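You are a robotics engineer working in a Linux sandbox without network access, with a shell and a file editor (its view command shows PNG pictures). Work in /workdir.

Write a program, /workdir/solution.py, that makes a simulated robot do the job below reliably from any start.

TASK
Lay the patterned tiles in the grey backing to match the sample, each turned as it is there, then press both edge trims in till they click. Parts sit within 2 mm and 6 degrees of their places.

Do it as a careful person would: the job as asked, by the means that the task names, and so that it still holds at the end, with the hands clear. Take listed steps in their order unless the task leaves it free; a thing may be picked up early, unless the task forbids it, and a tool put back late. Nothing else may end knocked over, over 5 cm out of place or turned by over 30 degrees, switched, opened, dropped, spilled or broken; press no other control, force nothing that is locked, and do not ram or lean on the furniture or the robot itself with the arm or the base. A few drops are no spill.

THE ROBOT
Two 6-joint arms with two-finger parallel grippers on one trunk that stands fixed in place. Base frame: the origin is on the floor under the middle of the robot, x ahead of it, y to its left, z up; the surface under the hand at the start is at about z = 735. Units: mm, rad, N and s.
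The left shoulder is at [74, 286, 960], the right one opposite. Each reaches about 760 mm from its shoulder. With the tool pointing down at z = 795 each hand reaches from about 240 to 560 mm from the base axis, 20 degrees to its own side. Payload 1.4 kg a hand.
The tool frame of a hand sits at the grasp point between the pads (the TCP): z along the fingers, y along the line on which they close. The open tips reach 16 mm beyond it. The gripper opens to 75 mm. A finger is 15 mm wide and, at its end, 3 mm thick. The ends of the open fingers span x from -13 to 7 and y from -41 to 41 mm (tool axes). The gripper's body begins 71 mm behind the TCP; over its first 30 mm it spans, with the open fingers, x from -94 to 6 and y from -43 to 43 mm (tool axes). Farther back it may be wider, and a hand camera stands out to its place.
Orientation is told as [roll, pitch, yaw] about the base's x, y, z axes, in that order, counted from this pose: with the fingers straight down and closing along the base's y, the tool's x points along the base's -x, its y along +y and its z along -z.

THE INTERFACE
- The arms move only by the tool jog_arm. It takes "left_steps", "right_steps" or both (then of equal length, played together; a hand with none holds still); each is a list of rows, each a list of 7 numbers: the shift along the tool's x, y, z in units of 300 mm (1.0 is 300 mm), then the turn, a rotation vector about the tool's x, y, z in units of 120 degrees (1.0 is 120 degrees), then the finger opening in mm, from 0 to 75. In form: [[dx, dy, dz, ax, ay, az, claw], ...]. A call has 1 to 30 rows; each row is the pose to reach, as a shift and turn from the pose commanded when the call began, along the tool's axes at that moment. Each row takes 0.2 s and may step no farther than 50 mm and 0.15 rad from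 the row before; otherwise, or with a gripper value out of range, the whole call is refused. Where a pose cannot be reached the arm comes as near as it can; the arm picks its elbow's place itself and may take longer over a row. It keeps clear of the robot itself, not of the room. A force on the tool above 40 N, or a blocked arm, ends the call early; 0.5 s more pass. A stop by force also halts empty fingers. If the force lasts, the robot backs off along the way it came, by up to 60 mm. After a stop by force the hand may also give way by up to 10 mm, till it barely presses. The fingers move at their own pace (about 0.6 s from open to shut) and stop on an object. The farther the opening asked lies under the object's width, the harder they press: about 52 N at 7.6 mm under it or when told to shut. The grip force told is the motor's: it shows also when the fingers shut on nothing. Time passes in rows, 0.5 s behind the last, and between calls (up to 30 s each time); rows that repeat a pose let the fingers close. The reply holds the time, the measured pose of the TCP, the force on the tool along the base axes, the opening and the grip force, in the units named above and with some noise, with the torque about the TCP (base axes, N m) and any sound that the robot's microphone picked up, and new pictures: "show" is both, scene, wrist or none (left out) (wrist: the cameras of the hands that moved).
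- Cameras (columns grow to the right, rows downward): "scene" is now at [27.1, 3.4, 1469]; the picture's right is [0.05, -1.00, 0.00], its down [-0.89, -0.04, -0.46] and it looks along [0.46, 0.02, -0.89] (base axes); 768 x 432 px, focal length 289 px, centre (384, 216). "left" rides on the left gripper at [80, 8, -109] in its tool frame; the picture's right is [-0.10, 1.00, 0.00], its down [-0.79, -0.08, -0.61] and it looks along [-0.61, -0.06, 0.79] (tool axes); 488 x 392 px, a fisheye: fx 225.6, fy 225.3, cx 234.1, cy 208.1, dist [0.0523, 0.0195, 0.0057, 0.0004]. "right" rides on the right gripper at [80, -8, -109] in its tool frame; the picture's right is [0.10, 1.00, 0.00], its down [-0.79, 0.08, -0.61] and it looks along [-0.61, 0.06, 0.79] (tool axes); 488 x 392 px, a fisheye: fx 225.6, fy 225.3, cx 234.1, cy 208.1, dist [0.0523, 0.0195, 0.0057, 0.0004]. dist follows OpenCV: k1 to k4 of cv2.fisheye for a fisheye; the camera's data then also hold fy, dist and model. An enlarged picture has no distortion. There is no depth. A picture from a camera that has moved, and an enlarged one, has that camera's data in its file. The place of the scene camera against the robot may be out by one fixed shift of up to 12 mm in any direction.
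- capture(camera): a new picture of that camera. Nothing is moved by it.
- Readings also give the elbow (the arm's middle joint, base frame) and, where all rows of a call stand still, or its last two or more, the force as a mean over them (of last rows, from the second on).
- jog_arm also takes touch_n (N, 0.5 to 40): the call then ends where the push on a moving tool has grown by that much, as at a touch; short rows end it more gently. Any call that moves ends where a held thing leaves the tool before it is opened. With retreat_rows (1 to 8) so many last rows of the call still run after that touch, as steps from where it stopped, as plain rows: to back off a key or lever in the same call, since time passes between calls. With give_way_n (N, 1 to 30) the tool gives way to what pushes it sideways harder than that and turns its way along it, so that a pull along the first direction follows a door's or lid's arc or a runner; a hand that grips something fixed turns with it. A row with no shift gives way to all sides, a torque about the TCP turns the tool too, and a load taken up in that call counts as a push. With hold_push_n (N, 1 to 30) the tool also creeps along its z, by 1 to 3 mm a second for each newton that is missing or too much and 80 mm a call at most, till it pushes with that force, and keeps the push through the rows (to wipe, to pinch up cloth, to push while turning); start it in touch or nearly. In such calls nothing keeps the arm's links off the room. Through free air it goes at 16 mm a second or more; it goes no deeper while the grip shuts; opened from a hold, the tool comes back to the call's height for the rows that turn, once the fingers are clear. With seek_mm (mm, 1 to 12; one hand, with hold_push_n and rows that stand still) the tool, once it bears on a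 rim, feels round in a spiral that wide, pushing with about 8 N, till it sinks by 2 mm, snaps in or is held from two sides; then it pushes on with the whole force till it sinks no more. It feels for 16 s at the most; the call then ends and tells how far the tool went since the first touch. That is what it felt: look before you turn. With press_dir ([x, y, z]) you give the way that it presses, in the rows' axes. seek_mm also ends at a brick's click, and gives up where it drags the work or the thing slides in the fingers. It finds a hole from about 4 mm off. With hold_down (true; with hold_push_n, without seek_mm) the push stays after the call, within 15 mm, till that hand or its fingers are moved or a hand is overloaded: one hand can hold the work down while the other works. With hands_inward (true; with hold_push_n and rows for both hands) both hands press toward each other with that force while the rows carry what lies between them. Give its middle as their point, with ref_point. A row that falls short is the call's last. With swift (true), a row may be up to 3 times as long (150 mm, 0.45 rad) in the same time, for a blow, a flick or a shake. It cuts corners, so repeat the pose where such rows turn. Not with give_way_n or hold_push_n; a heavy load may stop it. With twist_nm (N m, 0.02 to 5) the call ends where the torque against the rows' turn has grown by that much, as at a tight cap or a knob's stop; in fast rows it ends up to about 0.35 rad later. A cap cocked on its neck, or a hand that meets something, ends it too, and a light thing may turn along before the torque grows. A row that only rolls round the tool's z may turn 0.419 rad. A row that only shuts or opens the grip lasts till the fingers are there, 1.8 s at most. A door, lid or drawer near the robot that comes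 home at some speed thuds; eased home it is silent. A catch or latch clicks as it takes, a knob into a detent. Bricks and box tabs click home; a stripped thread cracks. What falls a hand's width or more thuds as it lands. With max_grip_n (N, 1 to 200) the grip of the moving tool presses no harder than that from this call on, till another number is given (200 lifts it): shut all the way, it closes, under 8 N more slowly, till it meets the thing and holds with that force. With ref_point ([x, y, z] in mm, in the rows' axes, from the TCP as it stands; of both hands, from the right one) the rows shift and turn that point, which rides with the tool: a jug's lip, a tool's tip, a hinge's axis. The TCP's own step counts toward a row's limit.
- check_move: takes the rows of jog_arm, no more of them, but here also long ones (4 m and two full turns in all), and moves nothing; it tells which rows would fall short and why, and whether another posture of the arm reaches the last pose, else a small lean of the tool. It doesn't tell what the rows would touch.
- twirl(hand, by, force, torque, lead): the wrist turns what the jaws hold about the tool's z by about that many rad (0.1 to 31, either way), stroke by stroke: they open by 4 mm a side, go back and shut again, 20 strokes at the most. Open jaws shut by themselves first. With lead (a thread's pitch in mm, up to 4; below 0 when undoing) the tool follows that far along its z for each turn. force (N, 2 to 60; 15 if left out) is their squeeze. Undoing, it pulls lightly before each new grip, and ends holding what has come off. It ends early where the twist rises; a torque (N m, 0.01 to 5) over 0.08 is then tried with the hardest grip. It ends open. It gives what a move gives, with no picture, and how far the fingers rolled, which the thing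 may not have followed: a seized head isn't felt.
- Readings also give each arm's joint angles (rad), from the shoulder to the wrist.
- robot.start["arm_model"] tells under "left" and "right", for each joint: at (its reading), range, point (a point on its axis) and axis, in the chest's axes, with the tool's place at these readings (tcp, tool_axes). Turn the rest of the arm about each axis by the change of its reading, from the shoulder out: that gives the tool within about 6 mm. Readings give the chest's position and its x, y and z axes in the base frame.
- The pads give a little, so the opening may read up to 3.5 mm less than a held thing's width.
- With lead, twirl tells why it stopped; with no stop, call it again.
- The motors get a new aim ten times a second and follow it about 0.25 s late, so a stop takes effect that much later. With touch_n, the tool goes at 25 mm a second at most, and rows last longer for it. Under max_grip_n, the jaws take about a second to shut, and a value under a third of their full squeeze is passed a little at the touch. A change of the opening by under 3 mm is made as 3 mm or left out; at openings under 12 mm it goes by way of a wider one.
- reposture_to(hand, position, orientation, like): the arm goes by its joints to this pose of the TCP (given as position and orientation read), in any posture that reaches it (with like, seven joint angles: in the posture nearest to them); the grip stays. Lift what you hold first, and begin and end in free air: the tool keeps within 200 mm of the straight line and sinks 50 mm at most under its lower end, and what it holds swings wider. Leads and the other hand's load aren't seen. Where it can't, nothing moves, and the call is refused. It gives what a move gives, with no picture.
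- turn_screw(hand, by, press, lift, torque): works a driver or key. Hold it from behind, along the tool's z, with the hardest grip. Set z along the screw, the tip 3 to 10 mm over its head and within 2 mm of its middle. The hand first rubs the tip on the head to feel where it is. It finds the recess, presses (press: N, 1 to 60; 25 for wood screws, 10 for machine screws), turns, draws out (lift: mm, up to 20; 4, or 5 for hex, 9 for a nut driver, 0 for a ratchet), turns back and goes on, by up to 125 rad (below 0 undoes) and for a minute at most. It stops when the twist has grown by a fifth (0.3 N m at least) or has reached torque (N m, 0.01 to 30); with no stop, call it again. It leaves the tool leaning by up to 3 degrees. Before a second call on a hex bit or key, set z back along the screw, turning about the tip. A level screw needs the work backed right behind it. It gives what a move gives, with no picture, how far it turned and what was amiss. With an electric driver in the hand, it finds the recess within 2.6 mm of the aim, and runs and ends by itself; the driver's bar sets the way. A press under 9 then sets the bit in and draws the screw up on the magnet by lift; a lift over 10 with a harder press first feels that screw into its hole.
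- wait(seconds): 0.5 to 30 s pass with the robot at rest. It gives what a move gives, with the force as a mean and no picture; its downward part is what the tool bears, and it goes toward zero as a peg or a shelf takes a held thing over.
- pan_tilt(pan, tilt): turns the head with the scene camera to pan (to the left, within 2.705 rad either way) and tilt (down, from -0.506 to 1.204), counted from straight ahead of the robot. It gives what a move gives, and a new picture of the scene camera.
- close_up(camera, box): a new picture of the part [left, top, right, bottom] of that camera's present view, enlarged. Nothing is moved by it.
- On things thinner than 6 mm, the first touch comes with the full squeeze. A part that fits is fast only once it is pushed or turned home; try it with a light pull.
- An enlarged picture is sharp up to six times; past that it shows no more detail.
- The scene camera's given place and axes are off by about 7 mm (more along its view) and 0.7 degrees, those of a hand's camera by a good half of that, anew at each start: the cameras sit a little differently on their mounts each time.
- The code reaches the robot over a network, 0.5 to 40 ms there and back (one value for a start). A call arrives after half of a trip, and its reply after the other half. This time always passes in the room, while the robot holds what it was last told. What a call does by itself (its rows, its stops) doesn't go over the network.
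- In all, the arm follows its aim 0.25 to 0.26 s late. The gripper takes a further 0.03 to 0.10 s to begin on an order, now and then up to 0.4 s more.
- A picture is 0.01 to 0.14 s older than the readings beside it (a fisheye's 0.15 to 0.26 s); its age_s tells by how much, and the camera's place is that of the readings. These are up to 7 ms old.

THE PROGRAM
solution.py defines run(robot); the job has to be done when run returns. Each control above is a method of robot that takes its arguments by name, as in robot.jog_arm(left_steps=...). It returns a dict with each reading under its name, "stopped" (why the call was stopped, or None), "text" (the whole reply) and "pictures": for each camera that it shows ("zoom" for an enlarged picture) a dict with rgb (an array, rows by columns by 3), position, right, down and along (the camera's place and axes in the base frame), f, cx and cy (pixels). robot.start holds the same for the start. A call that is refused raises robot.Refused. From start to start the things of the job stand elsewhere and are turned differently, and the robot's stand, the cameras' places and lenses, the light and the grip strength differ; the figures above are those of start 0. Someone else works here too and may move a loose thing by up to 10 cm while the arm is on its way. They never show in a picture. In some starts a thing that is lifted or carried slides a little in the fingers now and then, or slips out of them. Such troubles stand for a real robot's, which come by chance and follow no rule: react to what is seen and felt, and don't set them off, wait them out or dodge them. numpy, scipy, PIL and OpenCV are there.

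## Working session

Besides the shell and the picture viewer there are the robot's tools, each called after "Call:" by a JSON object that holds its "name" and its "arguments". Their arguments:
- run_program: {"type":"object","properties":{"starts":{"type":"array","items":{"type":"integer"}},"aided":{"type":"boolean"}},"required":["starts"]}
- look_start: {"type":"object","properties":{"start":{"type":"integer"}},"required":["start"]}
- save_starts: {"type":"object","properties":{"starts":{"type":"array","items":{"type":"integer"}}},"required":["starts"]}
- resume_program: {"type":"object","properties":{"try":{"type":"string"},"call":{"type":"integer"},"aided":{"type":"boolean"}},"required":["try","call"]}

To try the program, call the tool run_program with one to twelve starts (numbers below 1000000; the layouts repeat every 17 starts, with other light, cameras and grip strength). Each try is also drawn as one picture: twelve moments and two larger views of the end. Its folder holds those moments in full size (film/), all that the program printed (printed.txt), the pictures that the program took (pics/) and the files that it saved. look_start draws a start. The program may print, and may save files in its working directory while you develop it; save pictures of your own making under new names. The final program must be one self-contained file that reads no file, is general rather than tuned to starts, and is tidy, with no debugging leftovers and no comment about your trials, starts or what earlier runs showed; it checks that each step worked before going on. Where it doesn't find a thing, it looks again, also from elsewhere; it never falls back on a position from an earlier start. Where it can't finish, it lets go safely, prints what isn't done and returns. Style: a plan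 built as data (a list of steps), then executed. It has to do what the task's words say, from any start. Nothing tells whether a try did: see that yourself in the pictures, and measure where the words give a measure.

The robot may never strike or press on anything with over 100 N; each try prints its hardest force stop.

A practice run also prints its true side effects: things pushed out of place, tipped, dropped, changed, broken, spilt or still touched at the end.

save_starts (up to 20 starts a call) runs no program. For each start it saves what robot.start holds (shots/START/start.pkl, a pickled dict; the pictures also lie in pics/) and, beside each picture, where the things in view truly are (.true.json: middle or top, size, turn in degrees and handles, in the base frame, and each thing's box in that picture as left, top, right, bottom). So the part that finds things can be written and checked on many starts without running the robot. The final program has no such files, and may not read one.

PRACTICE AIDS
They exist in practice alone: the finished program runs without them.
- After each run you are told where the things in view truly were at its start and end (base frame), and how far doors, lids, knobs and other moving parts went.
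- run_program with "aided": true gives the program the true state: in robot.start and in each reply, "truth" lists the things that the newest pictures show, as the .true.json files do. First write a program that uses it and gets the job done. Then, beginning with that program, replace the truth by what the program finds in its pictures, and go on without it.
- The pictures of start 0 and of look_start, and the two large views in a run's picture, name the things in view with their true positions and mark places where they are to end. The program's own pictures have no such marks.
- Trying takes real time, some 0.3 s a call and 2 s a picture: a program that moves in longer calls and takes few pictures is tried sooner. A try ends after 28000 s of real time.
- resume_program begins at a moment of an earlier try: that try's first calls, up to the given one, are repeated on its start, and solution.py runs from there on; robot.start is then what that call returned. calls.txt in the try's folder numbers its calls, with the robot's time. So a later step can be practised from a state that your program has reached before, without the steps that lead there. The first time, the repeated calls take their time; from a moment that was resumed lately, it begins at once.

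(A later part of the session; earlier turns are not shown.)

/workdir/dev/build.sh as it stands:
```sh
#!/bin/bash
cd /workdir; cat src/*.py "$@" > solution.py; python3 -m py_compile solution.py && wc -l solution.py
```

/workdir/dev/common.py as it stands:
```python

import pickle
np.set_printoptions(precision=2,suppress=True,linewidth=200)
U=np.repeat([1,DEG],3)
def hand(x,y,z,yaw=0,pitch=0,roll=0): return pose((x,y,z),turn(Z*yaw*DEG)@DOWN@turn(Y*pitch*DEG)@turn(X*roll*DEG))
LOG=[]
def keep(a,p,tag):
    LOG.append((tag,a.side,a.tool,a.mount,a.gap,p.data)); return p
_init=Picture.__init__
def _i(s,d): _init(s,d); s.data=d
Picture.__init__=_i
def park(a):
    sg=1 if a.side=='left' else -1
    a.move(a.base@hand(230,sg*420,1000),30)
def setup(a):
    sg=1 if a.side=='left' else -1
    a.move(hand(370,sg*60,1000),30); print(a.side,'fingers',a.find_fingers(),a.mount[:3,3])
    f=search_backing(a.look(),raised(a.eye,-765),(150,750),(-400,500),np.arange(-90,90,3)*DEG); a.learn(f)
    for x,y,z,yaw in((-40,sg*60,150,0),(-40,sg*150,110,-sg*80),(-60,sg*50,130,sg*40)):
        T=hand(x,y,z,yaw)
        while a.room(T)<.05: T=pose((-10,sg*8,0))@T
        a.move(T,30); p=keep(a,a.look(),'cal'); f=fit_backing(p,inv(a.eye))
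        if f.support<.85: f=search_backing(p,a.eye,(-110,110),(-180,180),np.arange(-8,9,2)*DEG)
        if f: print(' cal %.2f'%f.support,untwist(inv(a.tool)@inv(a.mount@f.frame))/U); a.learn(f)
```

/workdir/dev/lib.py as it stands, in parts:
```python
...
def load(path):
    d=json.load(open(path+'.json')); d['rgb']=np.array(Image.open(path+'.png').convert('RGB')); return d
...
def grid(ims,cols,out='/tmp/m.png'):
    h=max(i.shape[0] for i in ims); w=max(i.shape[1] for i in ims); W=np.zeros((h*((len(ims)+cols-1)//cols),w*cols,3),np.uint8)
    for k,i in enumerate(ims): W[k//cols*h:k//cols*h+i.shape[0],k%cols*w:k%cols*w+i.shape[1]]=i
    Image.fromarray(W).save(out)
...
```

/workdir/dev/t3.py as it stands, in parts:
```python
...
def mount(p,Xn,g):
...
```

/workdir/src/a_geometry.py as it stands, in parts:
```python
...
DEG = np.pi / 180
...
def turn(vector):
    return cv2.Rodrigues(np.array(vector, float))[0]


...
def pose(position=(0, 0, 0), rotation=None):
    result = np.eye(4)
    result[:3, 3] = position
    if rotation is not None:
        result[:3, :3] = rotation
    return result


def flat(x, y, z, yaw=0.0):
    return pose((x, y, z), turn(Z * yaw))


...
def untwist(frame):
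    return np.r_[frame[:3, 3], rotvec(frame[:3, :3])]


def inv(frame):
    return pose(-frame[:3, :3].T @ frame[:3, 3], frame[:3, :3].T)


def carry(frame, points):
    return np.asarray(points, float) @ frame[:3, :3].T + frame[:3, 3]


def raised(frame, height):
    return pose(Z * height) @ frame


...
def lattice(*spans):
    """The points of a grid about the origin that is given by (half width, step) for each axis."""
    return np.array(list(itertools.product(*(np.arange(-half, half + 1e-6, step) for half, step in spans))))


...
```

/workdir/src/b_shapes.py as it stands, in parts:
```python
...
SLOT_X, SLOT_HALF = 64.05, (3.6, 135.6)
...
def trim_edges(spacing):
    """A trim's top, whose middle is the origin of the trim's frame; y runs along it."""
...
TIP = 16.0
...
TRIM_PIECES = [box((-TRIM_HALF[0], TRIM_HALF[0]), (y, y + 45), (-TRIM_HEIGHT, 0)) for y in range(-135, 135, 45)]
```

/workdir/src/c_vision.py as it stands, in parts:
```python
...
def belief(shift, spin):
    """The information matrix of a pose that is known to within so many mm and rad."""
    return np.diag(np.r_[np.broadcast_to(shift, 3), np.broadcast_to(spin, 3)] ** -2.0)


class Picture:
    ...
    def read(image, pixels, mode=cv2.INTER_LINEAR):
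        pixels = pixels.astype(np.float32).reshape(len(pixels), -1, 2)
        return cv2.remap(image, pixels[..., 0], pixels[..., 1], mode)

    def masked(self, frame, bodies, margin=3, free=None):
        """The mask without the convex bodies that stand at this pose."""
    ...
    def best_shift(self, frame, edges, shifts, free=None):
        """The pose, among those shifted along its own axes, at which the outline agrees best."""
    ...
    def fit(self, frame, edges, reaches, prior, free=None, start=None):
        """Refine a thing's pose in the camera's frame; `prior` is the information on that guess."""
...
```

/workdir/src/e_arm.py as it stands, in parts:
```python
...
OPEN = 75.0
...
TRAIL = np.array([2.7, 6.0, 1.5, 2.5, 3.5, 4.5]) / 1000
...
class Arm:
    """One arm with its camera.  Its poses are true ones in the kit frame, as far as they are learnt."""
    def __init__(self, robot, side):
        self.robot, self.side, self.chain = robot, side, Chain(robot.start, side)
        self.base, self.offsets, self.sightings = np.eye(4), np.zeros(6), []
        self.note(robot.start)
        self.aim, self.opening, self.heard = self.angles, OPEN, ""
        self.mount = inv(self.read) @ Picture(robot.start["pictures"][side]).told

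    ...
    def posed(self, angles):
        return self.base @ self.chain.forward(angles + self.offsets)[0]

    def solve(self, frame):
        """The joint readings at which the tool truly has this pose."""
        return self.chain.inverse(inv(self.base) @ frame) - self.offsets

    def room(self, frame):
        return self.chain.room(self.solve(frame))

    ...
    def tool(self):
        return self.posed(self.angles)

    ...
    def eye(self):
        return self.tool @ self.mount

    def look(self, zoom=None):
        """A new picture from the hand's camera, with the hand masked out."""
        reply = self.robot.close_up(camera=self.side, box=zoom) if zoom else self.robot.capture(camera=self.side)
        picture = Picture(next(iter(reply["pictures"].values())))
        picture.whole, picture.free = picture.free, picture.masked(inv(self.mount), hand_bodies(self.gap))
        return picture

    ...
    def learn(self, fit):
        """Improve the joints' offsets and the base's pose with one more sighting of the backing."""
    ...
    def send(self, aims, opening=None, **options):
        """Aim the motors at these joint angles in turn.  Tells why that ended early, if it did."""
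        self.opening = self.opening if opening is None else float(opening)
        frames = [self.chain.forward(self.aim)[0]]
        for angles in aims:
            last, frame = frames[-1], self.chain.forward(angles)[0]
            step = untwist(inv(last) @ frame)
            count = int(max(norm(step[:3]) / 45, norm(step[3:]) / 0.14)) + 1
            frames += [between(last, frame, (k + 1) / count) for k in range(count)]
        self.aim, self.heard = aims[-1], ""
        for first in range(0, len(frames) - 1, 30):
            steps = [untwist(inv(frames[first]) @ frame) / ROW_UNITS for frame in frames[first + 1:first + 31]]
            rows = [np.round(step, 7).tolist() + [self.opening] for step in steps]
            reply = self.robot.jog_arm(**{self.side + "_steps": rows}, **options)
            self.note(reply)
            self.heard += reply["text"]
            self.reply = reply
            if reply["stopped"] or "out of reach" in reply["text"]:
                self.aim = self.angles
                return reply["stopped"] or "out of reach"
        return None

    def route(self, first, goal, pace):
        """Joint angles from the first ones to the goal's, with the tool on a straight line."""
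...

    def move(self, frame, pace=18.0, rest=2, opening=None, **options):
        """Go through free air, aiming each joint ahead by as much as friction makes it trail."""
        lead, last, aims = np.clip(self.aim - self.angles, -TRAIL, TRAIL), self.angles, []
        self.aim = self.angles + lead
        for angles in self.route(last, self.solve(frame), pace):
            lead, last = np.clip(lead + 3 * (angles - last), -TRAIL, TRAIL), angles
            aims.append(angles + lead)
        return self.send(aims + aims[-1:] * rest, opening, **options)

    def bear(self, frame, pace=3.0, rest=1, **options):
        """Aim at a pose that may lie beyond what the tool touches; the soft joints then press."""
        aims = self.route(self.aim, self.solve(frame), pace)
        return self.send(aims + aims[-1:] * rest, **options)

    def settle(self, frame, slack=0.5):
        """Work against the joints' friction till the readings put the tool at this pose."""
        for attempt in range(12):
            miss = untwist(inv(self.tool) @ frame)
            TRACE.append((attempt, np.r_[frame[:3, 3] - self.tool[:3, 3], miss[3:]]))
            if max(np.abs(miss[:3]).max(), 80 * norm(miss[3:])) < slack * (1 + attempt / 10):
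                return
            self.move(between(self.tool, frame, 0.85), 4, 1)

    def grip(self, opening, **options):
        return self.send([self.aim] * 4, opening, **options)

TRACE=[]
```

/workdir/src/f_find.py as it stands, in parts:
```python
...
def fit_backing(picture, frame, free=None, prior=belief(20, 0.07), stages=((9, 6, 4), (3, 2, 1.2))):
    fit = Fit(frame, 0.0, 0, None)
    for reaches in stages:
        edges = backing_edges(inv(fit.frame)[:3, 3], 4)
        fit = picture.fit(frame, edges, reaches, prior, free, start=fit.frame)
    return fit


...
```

View /tmp/m.png

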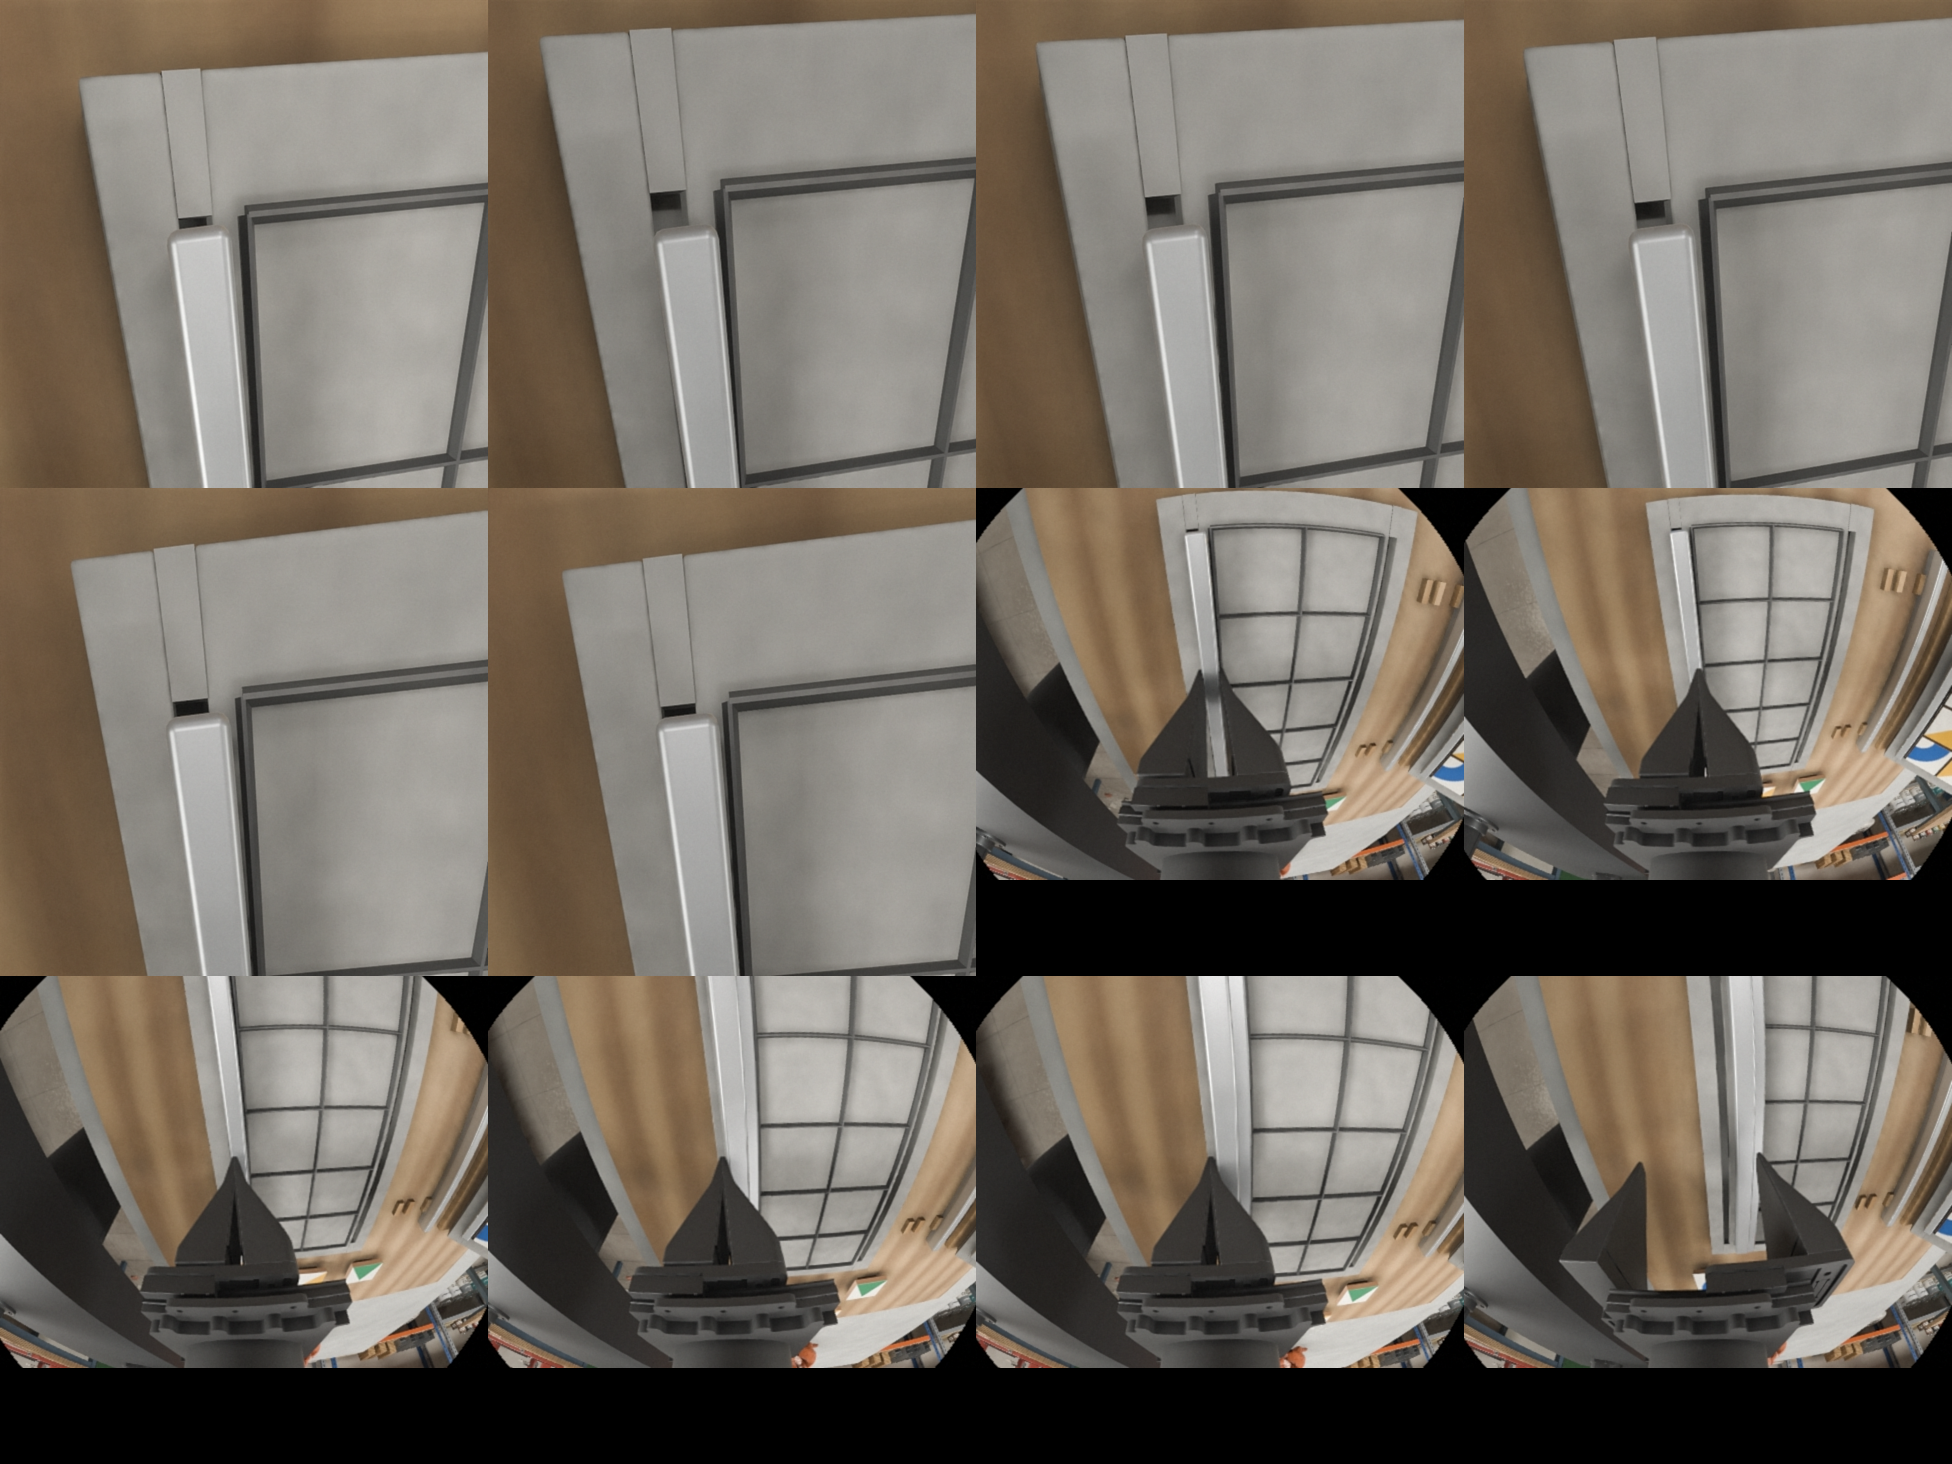

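```bash
cd /workdir; python3 - <<'E'
s=open('src/e_arm.py').read()
a=s.index('    def move('); b=s.index('    def settle(')
s=s[:a]+'''    def move(self, frame, pace=18.0, rest=2, opening=None, **options):
        """Shift the aim by what the tool lacks of this pose, and by as much as friction makes each joint trail."""
        lead, last, aims = np.clip(self.aim - self.angles, -TRAIL, TRAIL), self.angles, []
        self.strain += self.aim - self.angles - lead
        self.aim = self.angles + lead
        for angles in self.route(last, self.solve(frame), pace):
            lead, last = np.clip(lead + 3 * (angles - last), -TRAIL, TRAIL), angles
            aims.append(angles + lead)
        return self.send(aims + aims[-1:] * rest, opening, **options)

    def brace(self):
        """From here on, count how far the aim runs ahead of a tool that is held back."""
        self.aim, self.strain = self.angles + np.clip(self.aim - self.angles, -TRAIL, TRAIL), np.zeros(6)

    @property
    def lead(self):
        return (self.posed(self.aim + self.strain) - self.tool)[:3, 3]

    def bear(self, frame, pace=4.0):
        """Aim at a pose that may lie beyond what the tool touches; the soft joints then press."""
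        self.aim, self.strain = self.aim + self.strain, np.zeros(6)
        aims = self.route(self.aim, self.solve(frame), pace)
        return self.send(aims + aims[-1:])

'''+s[b:]
s=s.replace('''self.aim, self.opening, self.heard = self.angles, OPEN, ""''','''self.aim, self.strain, self.opening, self.heard = self.angles, np.zeros(6), OPEN, ""''')
s=s.replace('''                self.aim = self.angles
                return''','''                self.aim, self.strain = self.angles, np.zeros(6)
                return''')
open('src/e_arm.py','w').write(s)
E
cat > dev/e4.py <<'E'
END_BOX=[160,0,310,120]
def see_kit(a,p,masks,guess=np.eye(4),**kw):
    free=p.free
    for T,B in masks: free=p.masked(inv(a.eye)@T,B,3,free)
    f=fit_backing(p,inv(a.eye)@guess,free,**kw); return a.eye@f.frame,f
TE=trim_edges(4)
def snd(a): return [l for l in a.heard.split('\n') if not l.startswith(('left','right','time','chest','head','truth'))and l]
def st(a,*k,**kw):
    n=len(TRACE); a.settle(*k,**kw); return len(TRACE)-n-1
def run(robot):
  try:
    A={n:Arm(robot,n) for n in('left','right')}; park(A['right']); a=A['left']; setup(a); done=[]
    for hx,sx,ROLL in((130,-SLOT_X,12),(175,SLOT_X,12)):
      OFF=48; T=flat(hx,0,3)
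      def grasp(pitch,roll): return pose((0,OFF,-5.5),turn(-Y*roll*DEG))@hand(0,0,0,-90,pitch)@pose((-1.5 if pitch==0 else -5,0,-TIP))
      _,pitch,roll=min((r+abs(p)*.15,p,r) for p in(0,-10,-20,-30) for r in range(0,40,2) if min(a.room(raised(T@grasp(p,r),h)) for h in(0,40))>.04)
      G=grasp(pitch,roll); G0=grasp(pitch,0)
      a.move(raised(T@G,40),opening=75); p=keep(a,a.look(),'high'); K,f=see_kit(a,p,done); a.learn(f); K=a.eye@f.frame; print('pitch',pitch,roll,'kit %.2f'%f.support,untwist(K)/U)
      a.move(raised(K@T@G,20),opening=26); st(a,raised(K@T@G,20),1.5)
      p=keep(a,a.look(),'hover'); K,f=see_kit(a,p,done)
      T=T; f=p.fit(p.best_shift(inv(a.eye)@T,TE,lattice((8,1),(8,1),(0,1))),TE,(3,2,1),belief((6,6,.5),(.003,.003,.05))); T=a.eye@f.frame; print('trim %.2f'%f.support,f.count,untwist(inv(K)@T)/U)
      T[2,3]=(K@flat(hx,0,3))[2,3]
      a.move(T@G,8); st(a,T@G,.7); a.brace()
      if roll: a.grip(0,max_grip_n=6); print('light gap',a.gap,a.force); keep(a,a.look(),'light'); a.move(raised(a.tool,10),4); print(a.gap,a.force)
      a.grip(0,max_grip_n=200); print('gap',a.gap,a.reply['left_finger_force'],a.force)
      print(a.move(raised(a.tool,35),8),a.gap,a.force)
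      p=keep(a,a.look(),'held'); keep(a,a.look(END_BOX),'heldend'); H=inv(G0)
      f=p.fit(p.best_shift(inv(a.mount)@H,TE,lattice((1,1),(6,1),(0,1))),TE,(3,2,1),belief((1,4,.5),(.003,.003,.02))); print('held %.2f'%f.support,untwist(G0@a.mount@f.frame)/U); H=a.mount@f.frame
      C=pose((-3.2,135,-21))
      def goal(x,y,z,share=1): return K@pose((sx+x,y,z),turn(X*-2*DEG*share)@turn(Y*-ROLL*DEG*share))@inv(C)@inv(H)
      def rep(tag,pic=False):
          nonlocal K
          K,f=see_kit(a,keep(a,a.look(),tag),done+[(a.tool@H,TRIM_PIECES)],K); T=pose((-sx,0,0))@inv(K)@a.tool@H
          n,g,fa=carry(T,[(-3.2,135,-21),(-3.2,OFF,-21),(-3.2,-135,-21)])
          print('%6s %.2f'%(tag,f.support),n,'g %.1f'%g[2],'far',fa[[0,2]],'r %.1f'%(untwist(T)[4]/DEG),'F',a.force,'L',a.lead,snd(a))
          if pic: keep(a,a.look(END_BOX),tag+'z')
          return n,g,fa
      a.move(goal(-1.5,132,16)); rep('over')
      for k in range(4):
          a.move(goal(-1.5,132,3),6); st(a,goal(-1.5,132,3),1); n,g,fa=rep('low')
          if abs(n[0]+1.5)<1.2 and abs(n[1]-132)<1.5 and n[2]<4.5: break
      a.brace()
      for k in range(8):
          a.move(goal(-3.4 if n[2]<1.5 else -2,132.5,max(n[2]-3.5,-4)),3,1); n,g,fa=rep('dip')
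          if n[0]<-2 and n[2]<-2.5: break
      for k in range(4):
          a.move(goal(-3.2,136.5,-4.5,.5),3,1); n,g,fa=rep('slide')
          if n[1]>133.8: break
      for k in range(5):
          a.move(goal(-3.2,135.5,-8,0),3,1); n,g,fa=rep('level')
          if g[2]<-4.5 and fa[2]<-3.5: break
      else: print('NOT IN'); a.bear(a.tool); a.move(raised(a.tool,20)); return
      a.bear(a.tool); rep('relax',1)
      a.grip(17); a.move(raised(a.tool,25),8); a.grip(0); keep(a,a.look(),'after')
      for y in(0,100,-100):
        pitch=max(p for p in(0,-10,-20,-30,-40) if a.room(hand(sx,y,50,-90,p))>.05 or p==-40)
        Q=hand(sx,y,15.5,-90,pitch)@pose((-1.5 if pitch==0 else -7,0,-TIP)); a.move(raised(K@Q,10)); st(a,raised(K@Q,8),1)
        K,f=see_kit(a,keep(a,a.look(),'above'),done+[(K@flat(sx,0,15),TRIM_PIECES)],K); a.move(raised(K@Q,2),5); st(a,raised(K@Q,2),.7); a.brace(); a.move(raised(K@Q,-3),3); P=a.tool
        for z in range(20,90,12):
          s=a.bear(raised(P,-z),6); K1,f=see_kit(a,keep(a,a.look(),'tip'),done+[(K@flat(sx,0,15),TRIM_PIECES)],K); print('tip',y,z,(inv(K1)@a.tool-Q)[:3,3],a.force,snd(a),s)
          if s or a.force[2]>29: break
        a.bear(P,10); a.move(raised(a.tool,15),8)
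      a.move(raised(a.tool,40),8,opening=75); keep(a,a.look(),'end'); done.append((flat(sx,0,14),TRIM_PIECES))
  finally: pickle.dump(LOG,open('log.pkl','wb')); print('.'*3)
E
dev/build.sh dev/common.py dev/e4.py
```

```text
784 solution.py
```

Call:
{"name": "run_program", "arguments": {"starts": [9,5,13], "aided": true}}

```text
start 9: the program ran to its end; ended at 232 s after 197 calls; force stops 0; side effects: none; picture: runs/012_start9/film.png
truly, at the start (base frame, mm): yellow patterned tile middle [385.0, -100.0, 759.0], turned 87.0 degrees; blue patterned tile middle [295.0, 350.0, 759.0], turned -93.0 degrees; green patterned tile middle [340.0, 440.0, 759.0], turned 177.0 degrees; blue patterned tile middle [340.0, -190.0, 759.0], turned -177.0 degrees; yellow patterned tile middle [385.0, 350.0, 759.0], turned -90.0 degrees; blue patterned tile middle [295.0, -100.0, 759.0], turned 3.0 degrees; yellow patterned tile middle [430.0, -190.0, 759.0], turned -93.0 degrees; green patterned tile middle [475.0, -100.0, 759.0], turned -180.0 degrees; yellow patterned tile middle [475.0, 350.0, 759.0], turned 93.0 degrees; blue patterned tile middle [430.0, 440.0, 759.0], turned 90.0 degrees; aluminium edge trim middle [495.0, 125.0, 757.0], turned -90.0 degrees; aluminium edge trim middle [540.0, 125.0, 757.0], turned -90.0 degrees; grey tile backing middle [365.0, 125.0, 758.0], turned -90.0 degrees; tiling kit board middle [465.0, 125.0, 745.0], turned -90.0 degrees; finished border sample middle [660.0, 125.0, 830.0], turned -90.0 degrees
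truly, at the end (base frame, mm): yellow patterned tile middle [385.0, -100.0, 759.0], turned 87.0 degrees; blue patterned tile middle [295.0, 350.0, 759.0], turned -93.0 degrees; green patterned tile middle [340.0, 440.0, 759.0], turned 177.0 degrees; blue patterned tile middle [340.0, -190.0, 759.0], turned -177.0 degrees; yellow patterned tile middle [385.0, 350.0, 759.0], turned -90.0 degrees; blue patterned tile middle [295.0, -100.0, 759.0], turned 3.0 degrees; yellow patterned tile middle [430.0, -190.0, 759.0], turned -93.0 degrees; green patterned tile middle [475.0, -100.0, 759.0], turned 180.0 degrees; yellow patterned tile middle [475.0, 350.0, 759.0], turned 93.0 degrees; blue patterned tile middle [430.0, 440.0, 759.0], turned 90.0 degrees; aluminium edge trim middle [302.0, 125.0, 769.0], turned -90.0 degrees; aluminium edge trim middle [430.0, 125.0, 769.0], turned -90.0 degrees; grey tile backing middle [366.0, 125.0, 758.0], turned -90.0 degrees; tiling kit board middle [465.0, 125.0, 745.0], turned -90.0 degrees; finished border sample middle [660.0, 125.0, 830.0], turned -90.0 degrees; orange work t-shirt middle [360.0, -504.0, 776.0], its own corners (two of the hem, then the upper outer ends) [[224.0, -460.0, 737.0], [360.0, -486.0, 736.0], [274.0, -581.0, 738.0], [290.0, -425.0, 736.0]], the middle of its top edge [499.0, -513.0, 744.0], 13% lying open
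0.63 -0.09] [-2.7  1.4 14.4] [] None
tip 0 32 [ 1.91 -0.77 -0.31] [-4.6  0.8 20.3] [] None
tip 0 44 [ 1.47 -1.18 -1.23] [-6.   0.5 29.7] ['heard: snap'] None
tip 100 20 [ 1.12 -0.79 -1.31] [-1.9 -1.8 20.1] [] None
tip 100 32 [ 1.13 -0.94 -1.28] [-5.3 -2.7 29.5] [] None
tip -100 20 [-1.12 -0.16 -0.93] [ 0.2 -1.2  9.3] [] None
tip -100 32 [-1.22 -0.26 -1.09] [-0.7  0.7 15.1] [] None
tip -100 44 [-1.32 -0.34 -1.12] [-3.5  0.4 20.9] [] None
tip -100 56 [-1.35 -0.39 -1.07] [-3.2  1.2 25.5] [] None
tip -100 68 [-1.41 -0.46 -1.15] [-4.4  1.9 30.8] [] None
pitch 0 0 kit 0.94 [ 0.66  0.04 -0.17 -0.06  0.12  0.09]
trim 0.78 87 [175.03   0.06   2.28  -0.1   -0.     0.21]
gap 9.9 55.3 [-1.5  0.2  0.6]
None 9.9 [ 0.3 -0.2 -2.2]
held 0.73 [-0.47 -2.17  0.04  0.    0.   -0.09]
  over 0.91 [  0.68 130.44  18.1 ] g 20.9 far [ 1.44 26.68] r -12.0 F [ 0.7 -1.1 -0.7] L [ 2.87 -1.36  5.83] []
   low 0.85 [ -1.95 131.92   3.32] g 6.4 far [-2.67 12.73] r -12.2 F [-0.4 -0.5  0.2] L [ 2.52 -1.25  1.21] []
   dip 0.87 [ -1.18 131.31   0.17] g 3.5 far [-1.92 10.58] r -12.1 F [ 0.1 -0.4  0.7] L [-0.25  0.82 -2.82] []
   dip 0.86 [ -2.92 131.86  -4.47] g -1.0 far [-2.14  6.39] r -12.2 F [0.1 0.7 0.4] L [-1.68  1.5  -2.49] []
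 slide 0.89 [ -3.09 135.19  -6.38] g -4.6 far [-3.44 -0.79] r -6.2 F [ 2.1  0.1 -1.4] L [-1.93  2.4  -1.58] []
 level 0.93 [ -2.97 135.04  -6.71] g -6.6 far [-3.33 -6.43] r -0.4 F [-1.5 -0.1 -0.3] L [-1.92  2.51 -2.86] []
 relax 0.93 [ -2.93 135.03  -6.8 ] g -6.7 far [-3.31 -6.54] r -0.4 F [0.7 0.1 0.8] L [ 0.03  0.66 -0.11] []
tip 0 20 [-0.74 -1.13  0.68] [ 0.2 -0.6  8. ] [] None
tip 0 32 [-0.72 -1.23  0.49] [-1.5  0.  13.9] [] None
tip 0 44 [-0.68 -1.24  0.37] [-2.1 -0.6 18.9] [] None
tip 0 56 [-1.19 -1.63 -0.59] [-4.3  0.1 22.2] ['heard: snap'] None
tip 0 68 [-1.25 -1.81 -0.67] [-6.8 -0.7 28.1] [] None
tip 0 80 [-1.25 -1.9  -0.66] [-7.9  1.3 32.1] [] None
tip 100 20 [1.05 0.09 0.16] [-1.3 -0.9  9.5] [] None
tip 100 32 [1.02 0.01 0.13] [-3.6 -0.5 15.8] [] None
tip 100 44 [ 1.   -0.25  0.08] [-5.9 -0.8 21.2] [] None
tip 100 56 [ 1.   -0.32  0.08] [-6.6 -1.6 27.1] [] None
tip 100 68 [ 1.02 -0.55  0.12] [-8.  -2.7 32.5] [] None
tip -100 20 [ 0.07 -0.21 -0.36] [0.2 0.1 6.9] [] None
tip -100 32 [-0.06 -0.16 -0.39] [-0.6  0.3 10.5] [] None
tip -100 44 [-0.04 -0.24 -0.56] [-2.1  0.2 14.2] [] None
tip -100 56 [-0.11 -0.34 -0.6 ] [-2.8  1.6 17. ] [] None
tip -100 68 [-0.08 -0.41 -0.65] [-4.7  1.7 21.2] [] None
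tip -100 80 [-0.09 -0.44 -0.67] [-6.5  2.5 24.7] [] None
...

start 5: the program ran to its end; ended at 82 s after 63 calls; force stops 0; side effects: tb trim0 is still touched; picture: runs/012_start5/film.png
truly, at the start (base frame, mm): yellow patterned tile middle [485.0, -200.0, 759.0], turned 87.0 degrees; blue patterned tile middle [395.0, 250.0, 759.0], turned -93.0 degrees; green patterned tile middle [440.0, 340.0, 759.0], turned 177.0 degrees; blue patterned tile middle [440.0, -290.0, 759.0], turned -177.0 degrees; yellow patterned tile middle [485.0, 250.0, 759.0], turned -90.0 degrees; blue patterned tile middle [395.0, -200.0, 759.0], turned 3.0 degrees; yellow patterned tile middle [530.0, -290.0, 759.0], turned -93.0 degrees; green patterned tile middle [575.0, -200.0, 759.0], turned -180.0 degrees; yellow patterned tile middle [575.0, 250.0, 759.0], turned 93.0 degrees; blue patterned tile middle [530.0, 340.0, 759.0], turned 90.0 degrees; aluminium edge trim middle [595.0, 25.0, 757.0], turned -90.0 degrees; aluminium edge trim middle [640.0, 25.0, 757.0], turned -90.0 degrees; grey tile backing middle [465.0, 25.0, 758.0], turned -90.0 degrees; tiling kit board middle [565.0, 25.0, 745.0], turned -90.0 degrees
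truly, at the end (base frame, mm): yellow patterned tile middle [485.0, -200.0, 759.0], turned 87.0 degrees; blue patterned tile middle [395.0, 250.0, 759.0], turned -93.0 degrees; green patterned tile middle [440.0, 340.0, 759.0], turned 177.0 degrees; blue patterned tile middle [440.0, -290.0, 759.0], turned -177.0 degrees; blue patterned tile middle [395.0, -200.0, 759.0], turned 3.0 degrees; yellow patterned tile middle [530.0, -290.0, 759.0], turned -93.0 degrees; green patterned tile middle [575.0, -200.0, 759.0], turned 180.0 degrees; yellow patterned tile middle [575.0, 250.0, 759.0], turned 93.0 degrees; aluminium edge trim middle [402.0, 23.0, 789.0], turned -90.0 degrees; aluminium edge trim middle [640.0, 25.0, 757.0], turned -90.0 degrees; grey tile backing middle [465.0, 25.0, 758.0], turned -90.0 degrees; tiling kit board middle [565.0, 25.0, 745.0], turned -90.0 degrees; finished border sample middle [760.0, 25.0, 830.0], turned -90.0 degrees; orange work t-shirt middle [460.0, -604.0, 776.0], its own corners (two of the hem, then the upper outer ends) [[324.0, -560.0, 737.0], [460.0, -586.0, 736.0], [374.0, -681.0, 738.0], [390.0, -525.0, 736.0]], the middle of its top edge [599.0, -613.0, 744.0], 13% lying open
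left fingers True [  82.5    10.72 -107.71]
 cal 0.95 [ 3.37  4.04  0.44  0.08 -0.23  0.27]
 cal 1.00 [-2.58 -4.37  0.46 -0.29 -0.3   0.16]
 cal 0.95 [-2.61  1.78 -1.12  0.04  0.11 -0.12]
pitch -30 10 kit 0.85 [ 0.92 -0.09  0.78 -0.19  0.15 -0.06]
trim 0.72 110 [129.22   0.35   2.28   0.2   -0.14  -0.11]
light gap 10.8 [-2.   1.2  0.2]
10.6 [ 0.8  1.1 -0.4]
gap 9.7 58.3 [ 3.3 -1.2 -1.1]
None 9.7 [ 0.6  0.9 -0.5]
held 0.68 [ 0.08  0.82 -0.02 -0.    0.   -0.22]
  over 0.90 [  1.52 131.43  21.94] g 24.1 far [ 4.08 28.75] r -12.7 F [ 1.2 -0.4 -0.4] L [ 4.68 -3.65  4.01] []
   low 0.79 [ -1.76 130.14   2.99] g 6.3 far [-2.46 13.29] r -12.3 F [ 0.1  0.  -0.2] L [ 2.82 -2.76  0.2 ] []
   low 0.78 [ -2.56 131.46   2.55] g 5.5 far [-3.23 11.83] r -11.6 F [ 2.2 -0.8 -0.7] L [ 6.29 -1.4   4.58] []
   dip 0.77 [ -1.35 132.16   0.2 ] g 3.5 far [-0.57 10.49] r -11.9 F [-0.5  0.5  0.4] L [-0.92  1.98 -3.72] []
   dip 0.74 [ -2.11 132.57  -3.17] g 0.4 far [-1.05  8.03] r -12.3 F [-0.6  0.6  0.6] L [-1.82  1.97 -4.37] []
 slide 0.76 [ -1.88 132.93  -2.97] g -0.6 far [-1.95  4.43] r -6.7 F [-1.   0.2  0. ] L [-3.49  4.05 -6.32] []
 slide 0.77 [ -1.56 133.3   -3.27] g -0.6 far [-2.54  5.02] r -6.3 F [-0.9 -0.1  1.9] L [-4.89  7.07 -8.47] []
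 slide 0.77 [ -0.8  133.72  -3.25] g -0.7 far [-2.17  4.75] r -6.2 F [-1.3 -0.3  3.8] L [ -6.9    9.17 -10.65] []
 slide 0.78 [ -0.81 133.74  -3.29] g -0.7 far [-2.11  4.71] r -6.2 F [ 1.7 -1.3  3.2] L [ -8.91  11.44 -13.  ] []
 level 0.79 [ -1.69 134.15  -1.32] g -0.8 far [-2.6   0.31] r -0.7 F [-2.8  0.2  6.2] L [-10.15  10.75 -18.11] []
 level 0.79 [ -2.04 134.07  -2.01] g -1.0 far [-2.39  1.06] r -0.1 F [-0.7 -0.2 10.2] L [-11.26  12.67 -24.82] []
 level 0.80 [ -2.11 134.04  -1.98] g -1.0 far [-2.3   1.04] r 0.0 F [-3.9  2.8 13.6] L [-13.07  13.63 -31.19] []
 level 0.79 [ -2.37 134.03  -1.93] g -1.0 far [-1.9   0.85] r 0.2 F [-3.2  2.1 17. ] L [-14.44  15.67 -37.6 ] []
 level 0.79 [ -2.37 134.    -2.  ] g -1.1 far [-1.87  0.92] r 0.2 F [-3.2  3.3 20.1] L [-15.49  17.64 -43.73] []
NOT IN
...

start 13: the program ran to its end; ended at 213 s after 182 calls; force stops 1, the hardest at 44 N; side effects: none; picture: runs/012_start13/film.png
truly, at the start (base frame, mm): yellow patterned tile middle [335.0, -100.0, 759.0], turned 87.0 degrees; blue patterned tile middle [245.0, 350.0, 759.0], turned -93.0 degrees; green patterned tile middle [290.0, 440.0, 759.0], turned 177.0 degrees; blue patterned tile middle [290.0, -190.0, 759.0], turned -177.0 degrees; yellow patterned tile middle [335.0, 350.0, 759.0], turned -90.0 degrees; blue patterned tile middle [245.0, -100.0, 759.0], turned 3.0 degrees; yellow patterned tile middle [380.0, -190.0, 759.0], turned -93.0 degrees; green patterned tile middle [425.0, -100.0, 759.0], turned -180.0 degrees; yellow patterned tile middle [425.0, 350.0, 759.0], turned 93.0 degrees; blue patterned tile middle [380.0, 440.0, 759.0], turned 90.0 degrees; aluminium edge trim middle [445.0, 125.0, 757.0], turned -90.0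 degrees; aluminium edge trim middle [490.0, 125.0, 757.0], turned -90.0 degrees; grey tile backing middle [315.0, 125.0, 758.0], turned -90.0 degrees; tiling kit board middle [415.0, 125.0, 745.0], turned -90.0 degrees; finished border sample middle [610.0, 125.0, 830.0], turned -90.0 degrees; orange work t-shirt middle [310.0, -504.0, 776.0], its own corners (two of the hem, then the upper outer ends) [[174.0, -460.0, 737.0], [310.0, -486.0, 736.0], [224.0, -581.0, 738.0], [240.0, -425.0, 736.0]], the middle of its top edge [449.0, -513.0, 744.0], 13% lying open
truly, at the end (base frame, mm): yellow patterned tile middle [335.0, -100.0, 759.0], turned 87.0 degrees; blue patterned tile middle [245.0, 350.0, 759.0], turned -93.0 degrees; green patterned tile middle [290.0, 440.0, 759.0], turned 177.0 degrees; blue patterned tile middle [290.0, -190.0, 759.0], turned -177.0 degrees; yellow patterned tile middle [335.0, 350.0, 759.0], turned -90.0 degrees; blue patterned tile middle [245.0, -100.0, 759.0], turned 3.0 degrees; yellow patterned tile middle [380.0, -190.0, 759.0], turned -93.0 degrees; green patterned tile middle [425.0, -100.0, 759.0], turned 180.0 degrees; yellow patterned tile middle [425.0, 350.0, 759.0], turned 93.0 degrees; blue patterned tile middle [380.0, 440.0, 759.0], turned 90.0 degrees; aluminium edge trim middle [252.0, 125.0, 769.0], turned -90.0 degrees; aluminium edge trim middle [380.0, 125.0, 769.0], turned -90.0 degrees; grey tile backing middle [316.0, 125.0, 758.0], turned -90.0 degrees; tiling kit board middle [415.0, 125.0, 745.0], turned -90.0 degrees; orange work t-shirt middle [310.0, -504.0, 776.0], its own corners (two of the hem, then the upper outer ends) [[174.0, -460.0, 737.0], [310.0, -486.0, 736.0], [224.0, -581.0, 738.0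], [240.0, -425.0, 736.0]], the middle of its top edge [449.0, -513.0, 744.0], 13% lying open; finished border sample middle [610.0, 125.0, 830.0], turned -90.0 degrees
4 -1.78  0.04  0.    0.   -0.02]
  over 0.93 [ -0.12 134.35  16.69] g 19.6 far [-0.34 25.86] r -12.0 F [ 1.6 -0.5 -1.4] L [ 2.01 -3.88  4.64] ['stops so far: 1, the hardest at 44 N']
   low 0.88 [ -2.29 131.96   2.73] g 5.3 far [-1.68 10.73] r -11.9 F [ 0.5  0.4 -0.7] L [ 1.95 -2.53  0.52] ['stops so far: 1, the hardest at 44 N']
   dip 0.87 [ -1.8  131.11  -1.49] g 1.6 far [-3.12  8.07] r -12.0 F [0.  0.2 0.3] L [-0.84  1.47 -1.82] ['stops so far: 1, the hardest at 44 N']
   dip 0.89 [ -3.38 132.45  -3.94] g -1.0 far [-3.47  5.26] r -11.9 F [ 0.2 -0.1 -0.1] L [-0.52  1.69 -2.04] ['stops so far: 1, the hardest at 44 N']
 slide 0.84 [ -3.15 135.35  -7.03] g -5.2 far [-3.29 -1.22] r -5.9 F [-1.9 -0.3 -0.5] L [-0.4   2.1  -0.15] ['stops so far: 1, the hardest at 44 N']
 level 0.94 [ -3.32 135.25  -7.02] g -6.9 far [-2.9  -6.57] r -0.6 F [-2.2  0.9  0.9] L [-1.05  2.27 -2.32] ['stops so far: 1, the hardest at 44 N']
 relax 0.94 [ -3.32 135.21  -6.62] g -6.5 far [-2.96 -6.13] r -0.5 F [-1.4  2.  -0.3] L [ 0.03  0.6  -0.59] ['stops so far: 1, the hardest at 44 N']
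tip 0 20 [-0.37  0.39  0.8 ] [ 0.1 -0.6 10.5] ['stops so far: 1, the hardest at 44 N'] None
tip 0 32 [-0.44  0.23  0.67] [-2.1 -0.2 16.2] ['stops so far: 1, the hardest at 44 N'] None
tip 0 44 [-0.54  0.36  0.38] [-3.9 -0.9 22.9] ['stops so far: 1, the hardest at 44 N'] None
tip 0 56 [-0.9   0.06 -0.69] [-6.5  0.5 27.7] ['heard: snap', 'stops so far: 1, the hardest at 44 N'] None
tip 0 68 [-0.99 -0.15 -0.69] [-7.7  0.1 32.1] ['stops so far: 1, the hardest at 44 N'] None
tip 100 20 [ 0.88  0.44 -0.16] [-3.6 -1.  11.7] ['stops so far: 1, the hardest at 44 N'] None
tip 100 32 [ 0.89  0.2  -0.42] [-5.5 -2.  20.1] ['stops so far: 1, the hardest at 44 N'] None
tip 100 44 [ 0.91  0.1  -0.4 ] [-6.5 -1.8 27.6] ['stops so far: 1, the hardest at 44 N'] None
tip 100 56 [ 0.98 -0.01 -0.44] [-6.8 -2.5 32.5] ['stops so far: 1, the hardest at 44 N'] None
tip -100 20 [-0.86  0.15 -0.54] [ 1.  -2.1  7.1] ['stops so far: 1, the hardest at 44 N'] None
tip -100 32 [-0.96  0.05 -0.61] [ 0.1 -1.4 12.2] ['stops so far: 1, the hardest at 44 N'] None
tip -100 44 [-1.06 -0.04 -0.62] [-1.4 -0.6 14.8] ['stops so far: 1, the hardest at 44 N'] None
tip -100 56 [-1.11 -0.13 -0.74] [-2.4  0.  20.5] ['stops so far: 1, the hardest at 44 N'] None
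tip -100 68 [-1.08 -0.14 -0.79] [-2.8  0.  24.9] ['stops so far: 1, the hardest at 44 N'] None
tip -100 80 [-1.21 -0.29 -0.82] [-5.7  1.8 29.3] ['stops so far: 1, the hardest at 44 N'] None
...
```

```bash
cd /workdir; grep -n "stops\|44" runs/012_start13/printed.txt | head -5 | cut -c1-250; cat > /tmp/v.py <<'E'
exec(open('/workdir/dev/lib.py').read())
L=pickle.load(open('runs/012_start5/log.pkl','rb'))
print([(i,l[0]) for i,l in enumerate(L)])
def g(tag,n=0,crop=None): 
    im=[l for l in L if l[0]==tag][n][5]['rgb']
    if crop: im=im[crop[1]:crop[3],crop[0]:crop[2]]
    return cv2.resize(im,(488,int(488*im.shape[0]/im.shape[1])),interpolation=cv2.INTER_CUBIC)
c=(150,20,310,220)
grid([g('hover'),g('light'),g('held'),g('heldend'),g('low',1,c),g('dip',1,c),g('slide',3,c),g('level',4,c)],4)
E
python3 /tmp/v.py
```

```text
13:   dip 0.90 [ -2.74 132.3   -5.21] g -2.1 far [-3.44  4.3 ] r -12.3 F [0.2 0.4 0.1] L [-1.25  0.37 -0.85] []
19:tip 0 44 [-1.49 -0.34 -1.37] [-4.8 -1.3 35.6] [] None
21:tip 100 32 [ 0.79  1.58 -0.27] [-1.3  0.4  1.9] ['stops so far: 1, the hardest at 44 N', 'stopped in row 4 (left hand): the force on the tool passed its limit at 44 N (the readings are from after the stop); the commanded pose is now the measured o
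22:tip -100 20 [ 0.31  1.25 -1.12] [-1.2  1.  10.9] ['stops so far: 1, the hardest at 44 N'] None
23:tip -100 32 [ 0.28  1.09 -1.22] [-1.   0.5 18.3] ['stops so far: 1, the hardest at 44 N'] None
[(0, 'cal'), (1, 'cal'), (2, 'cal'), (3, 'high'), (4, 'hover'), (5, 'light'), (6, 'held'), (7, 'heldend'), (8, 'over'), (9, 'low'), (10, 'low'), (11, 'dip'), (12, 'dip'), (13, 'slide'), (14, 'slide'), (15, 'slide'), (16, 'slide'), (17, 'level'), (18, 'level'), (19, 'level'), (20, 'level'), (21, 'level')]
```

View /tmp/m.png

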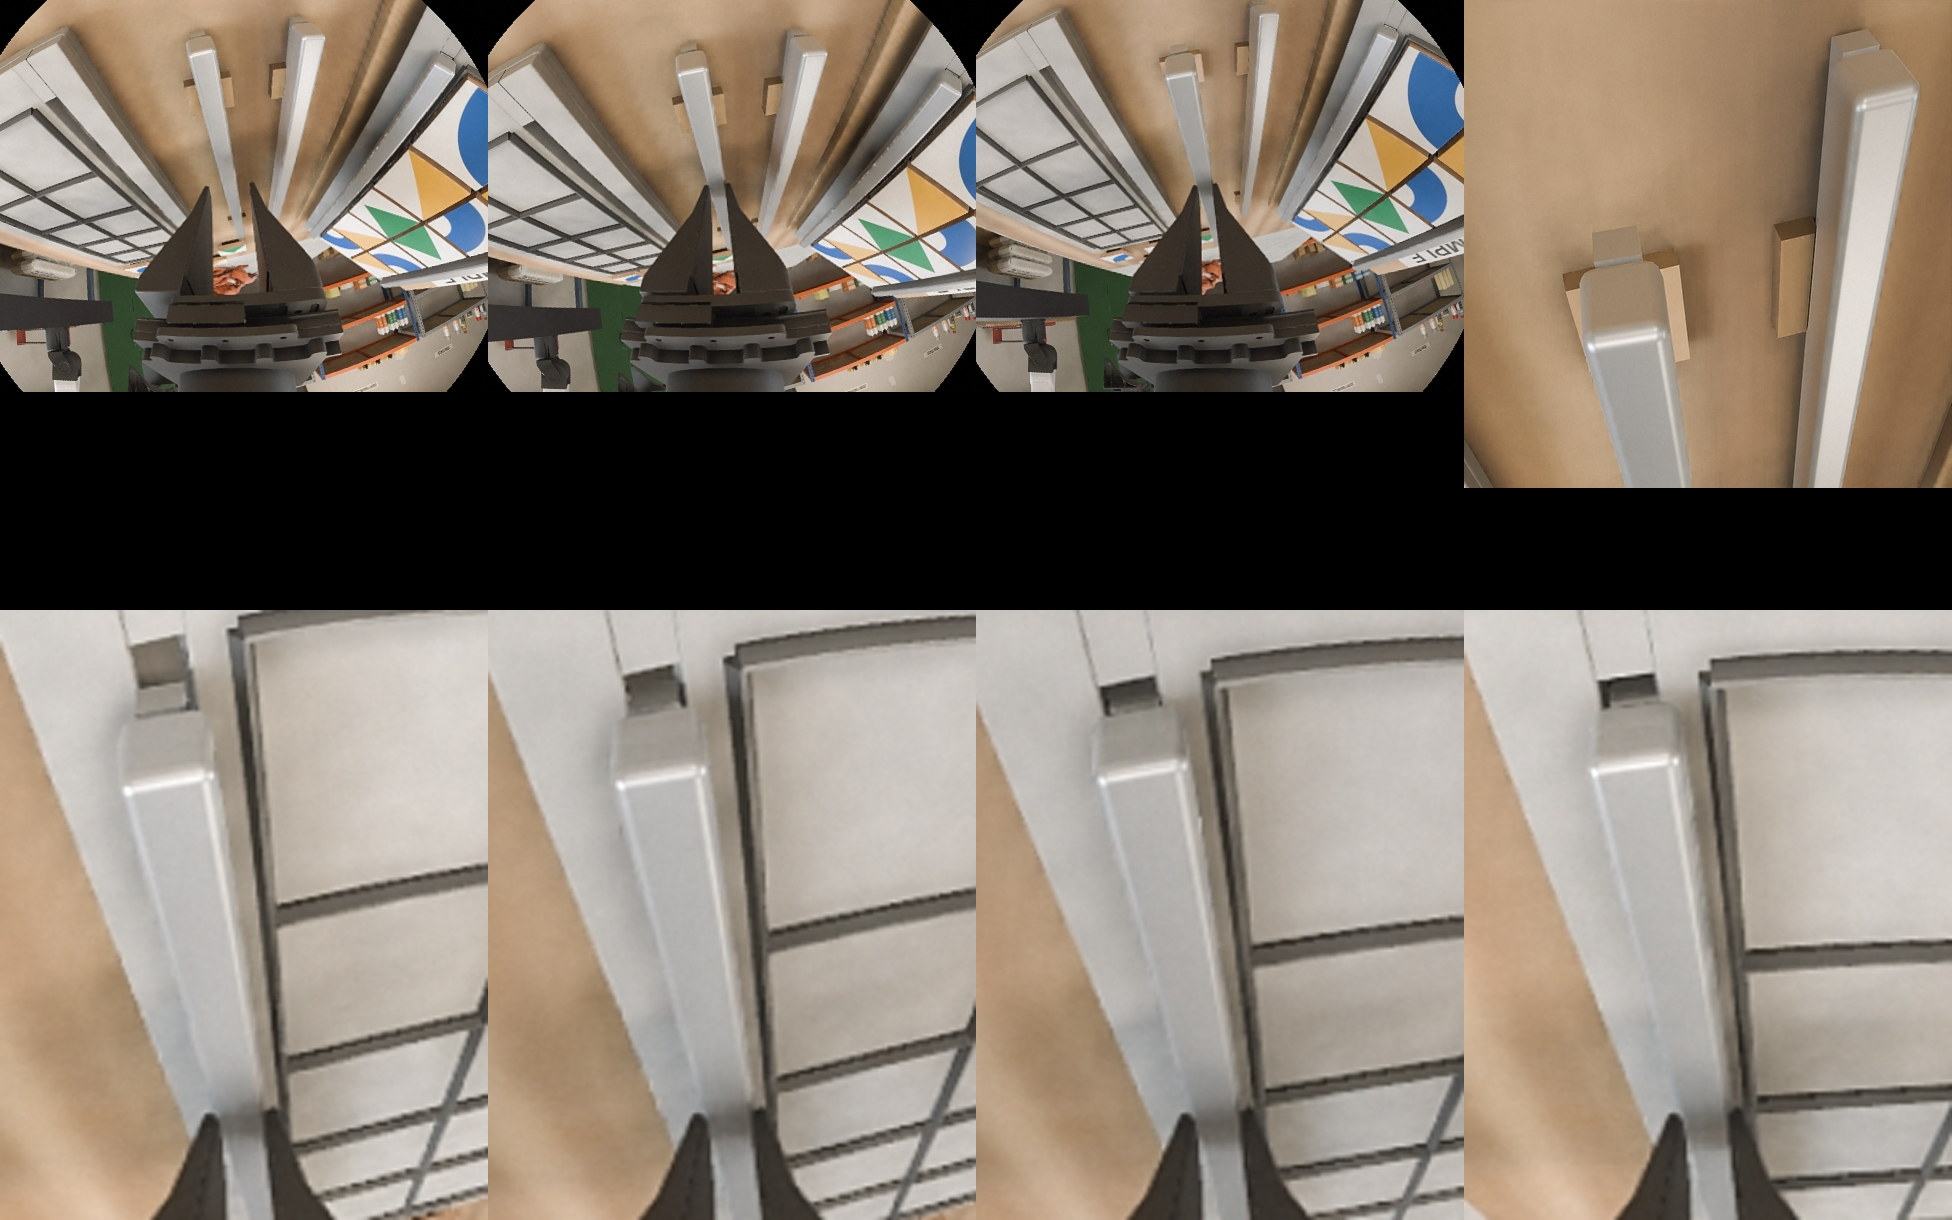

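```bash
cd /workdir; cat > /tmp/v.py <<'E'
exec(open('/workdir/dev/lib.py').read())
ims=[]
for s in(11,1):
  L=pickle.load(open(f'runs/007_start{s}/log.pkl','rb'))
  for i in(5,6,4,8): ims.append(L[i][5]['rgb'])
grid(ims,4)
E
python3 /tmp/v.py
```

```text
(no output)
```

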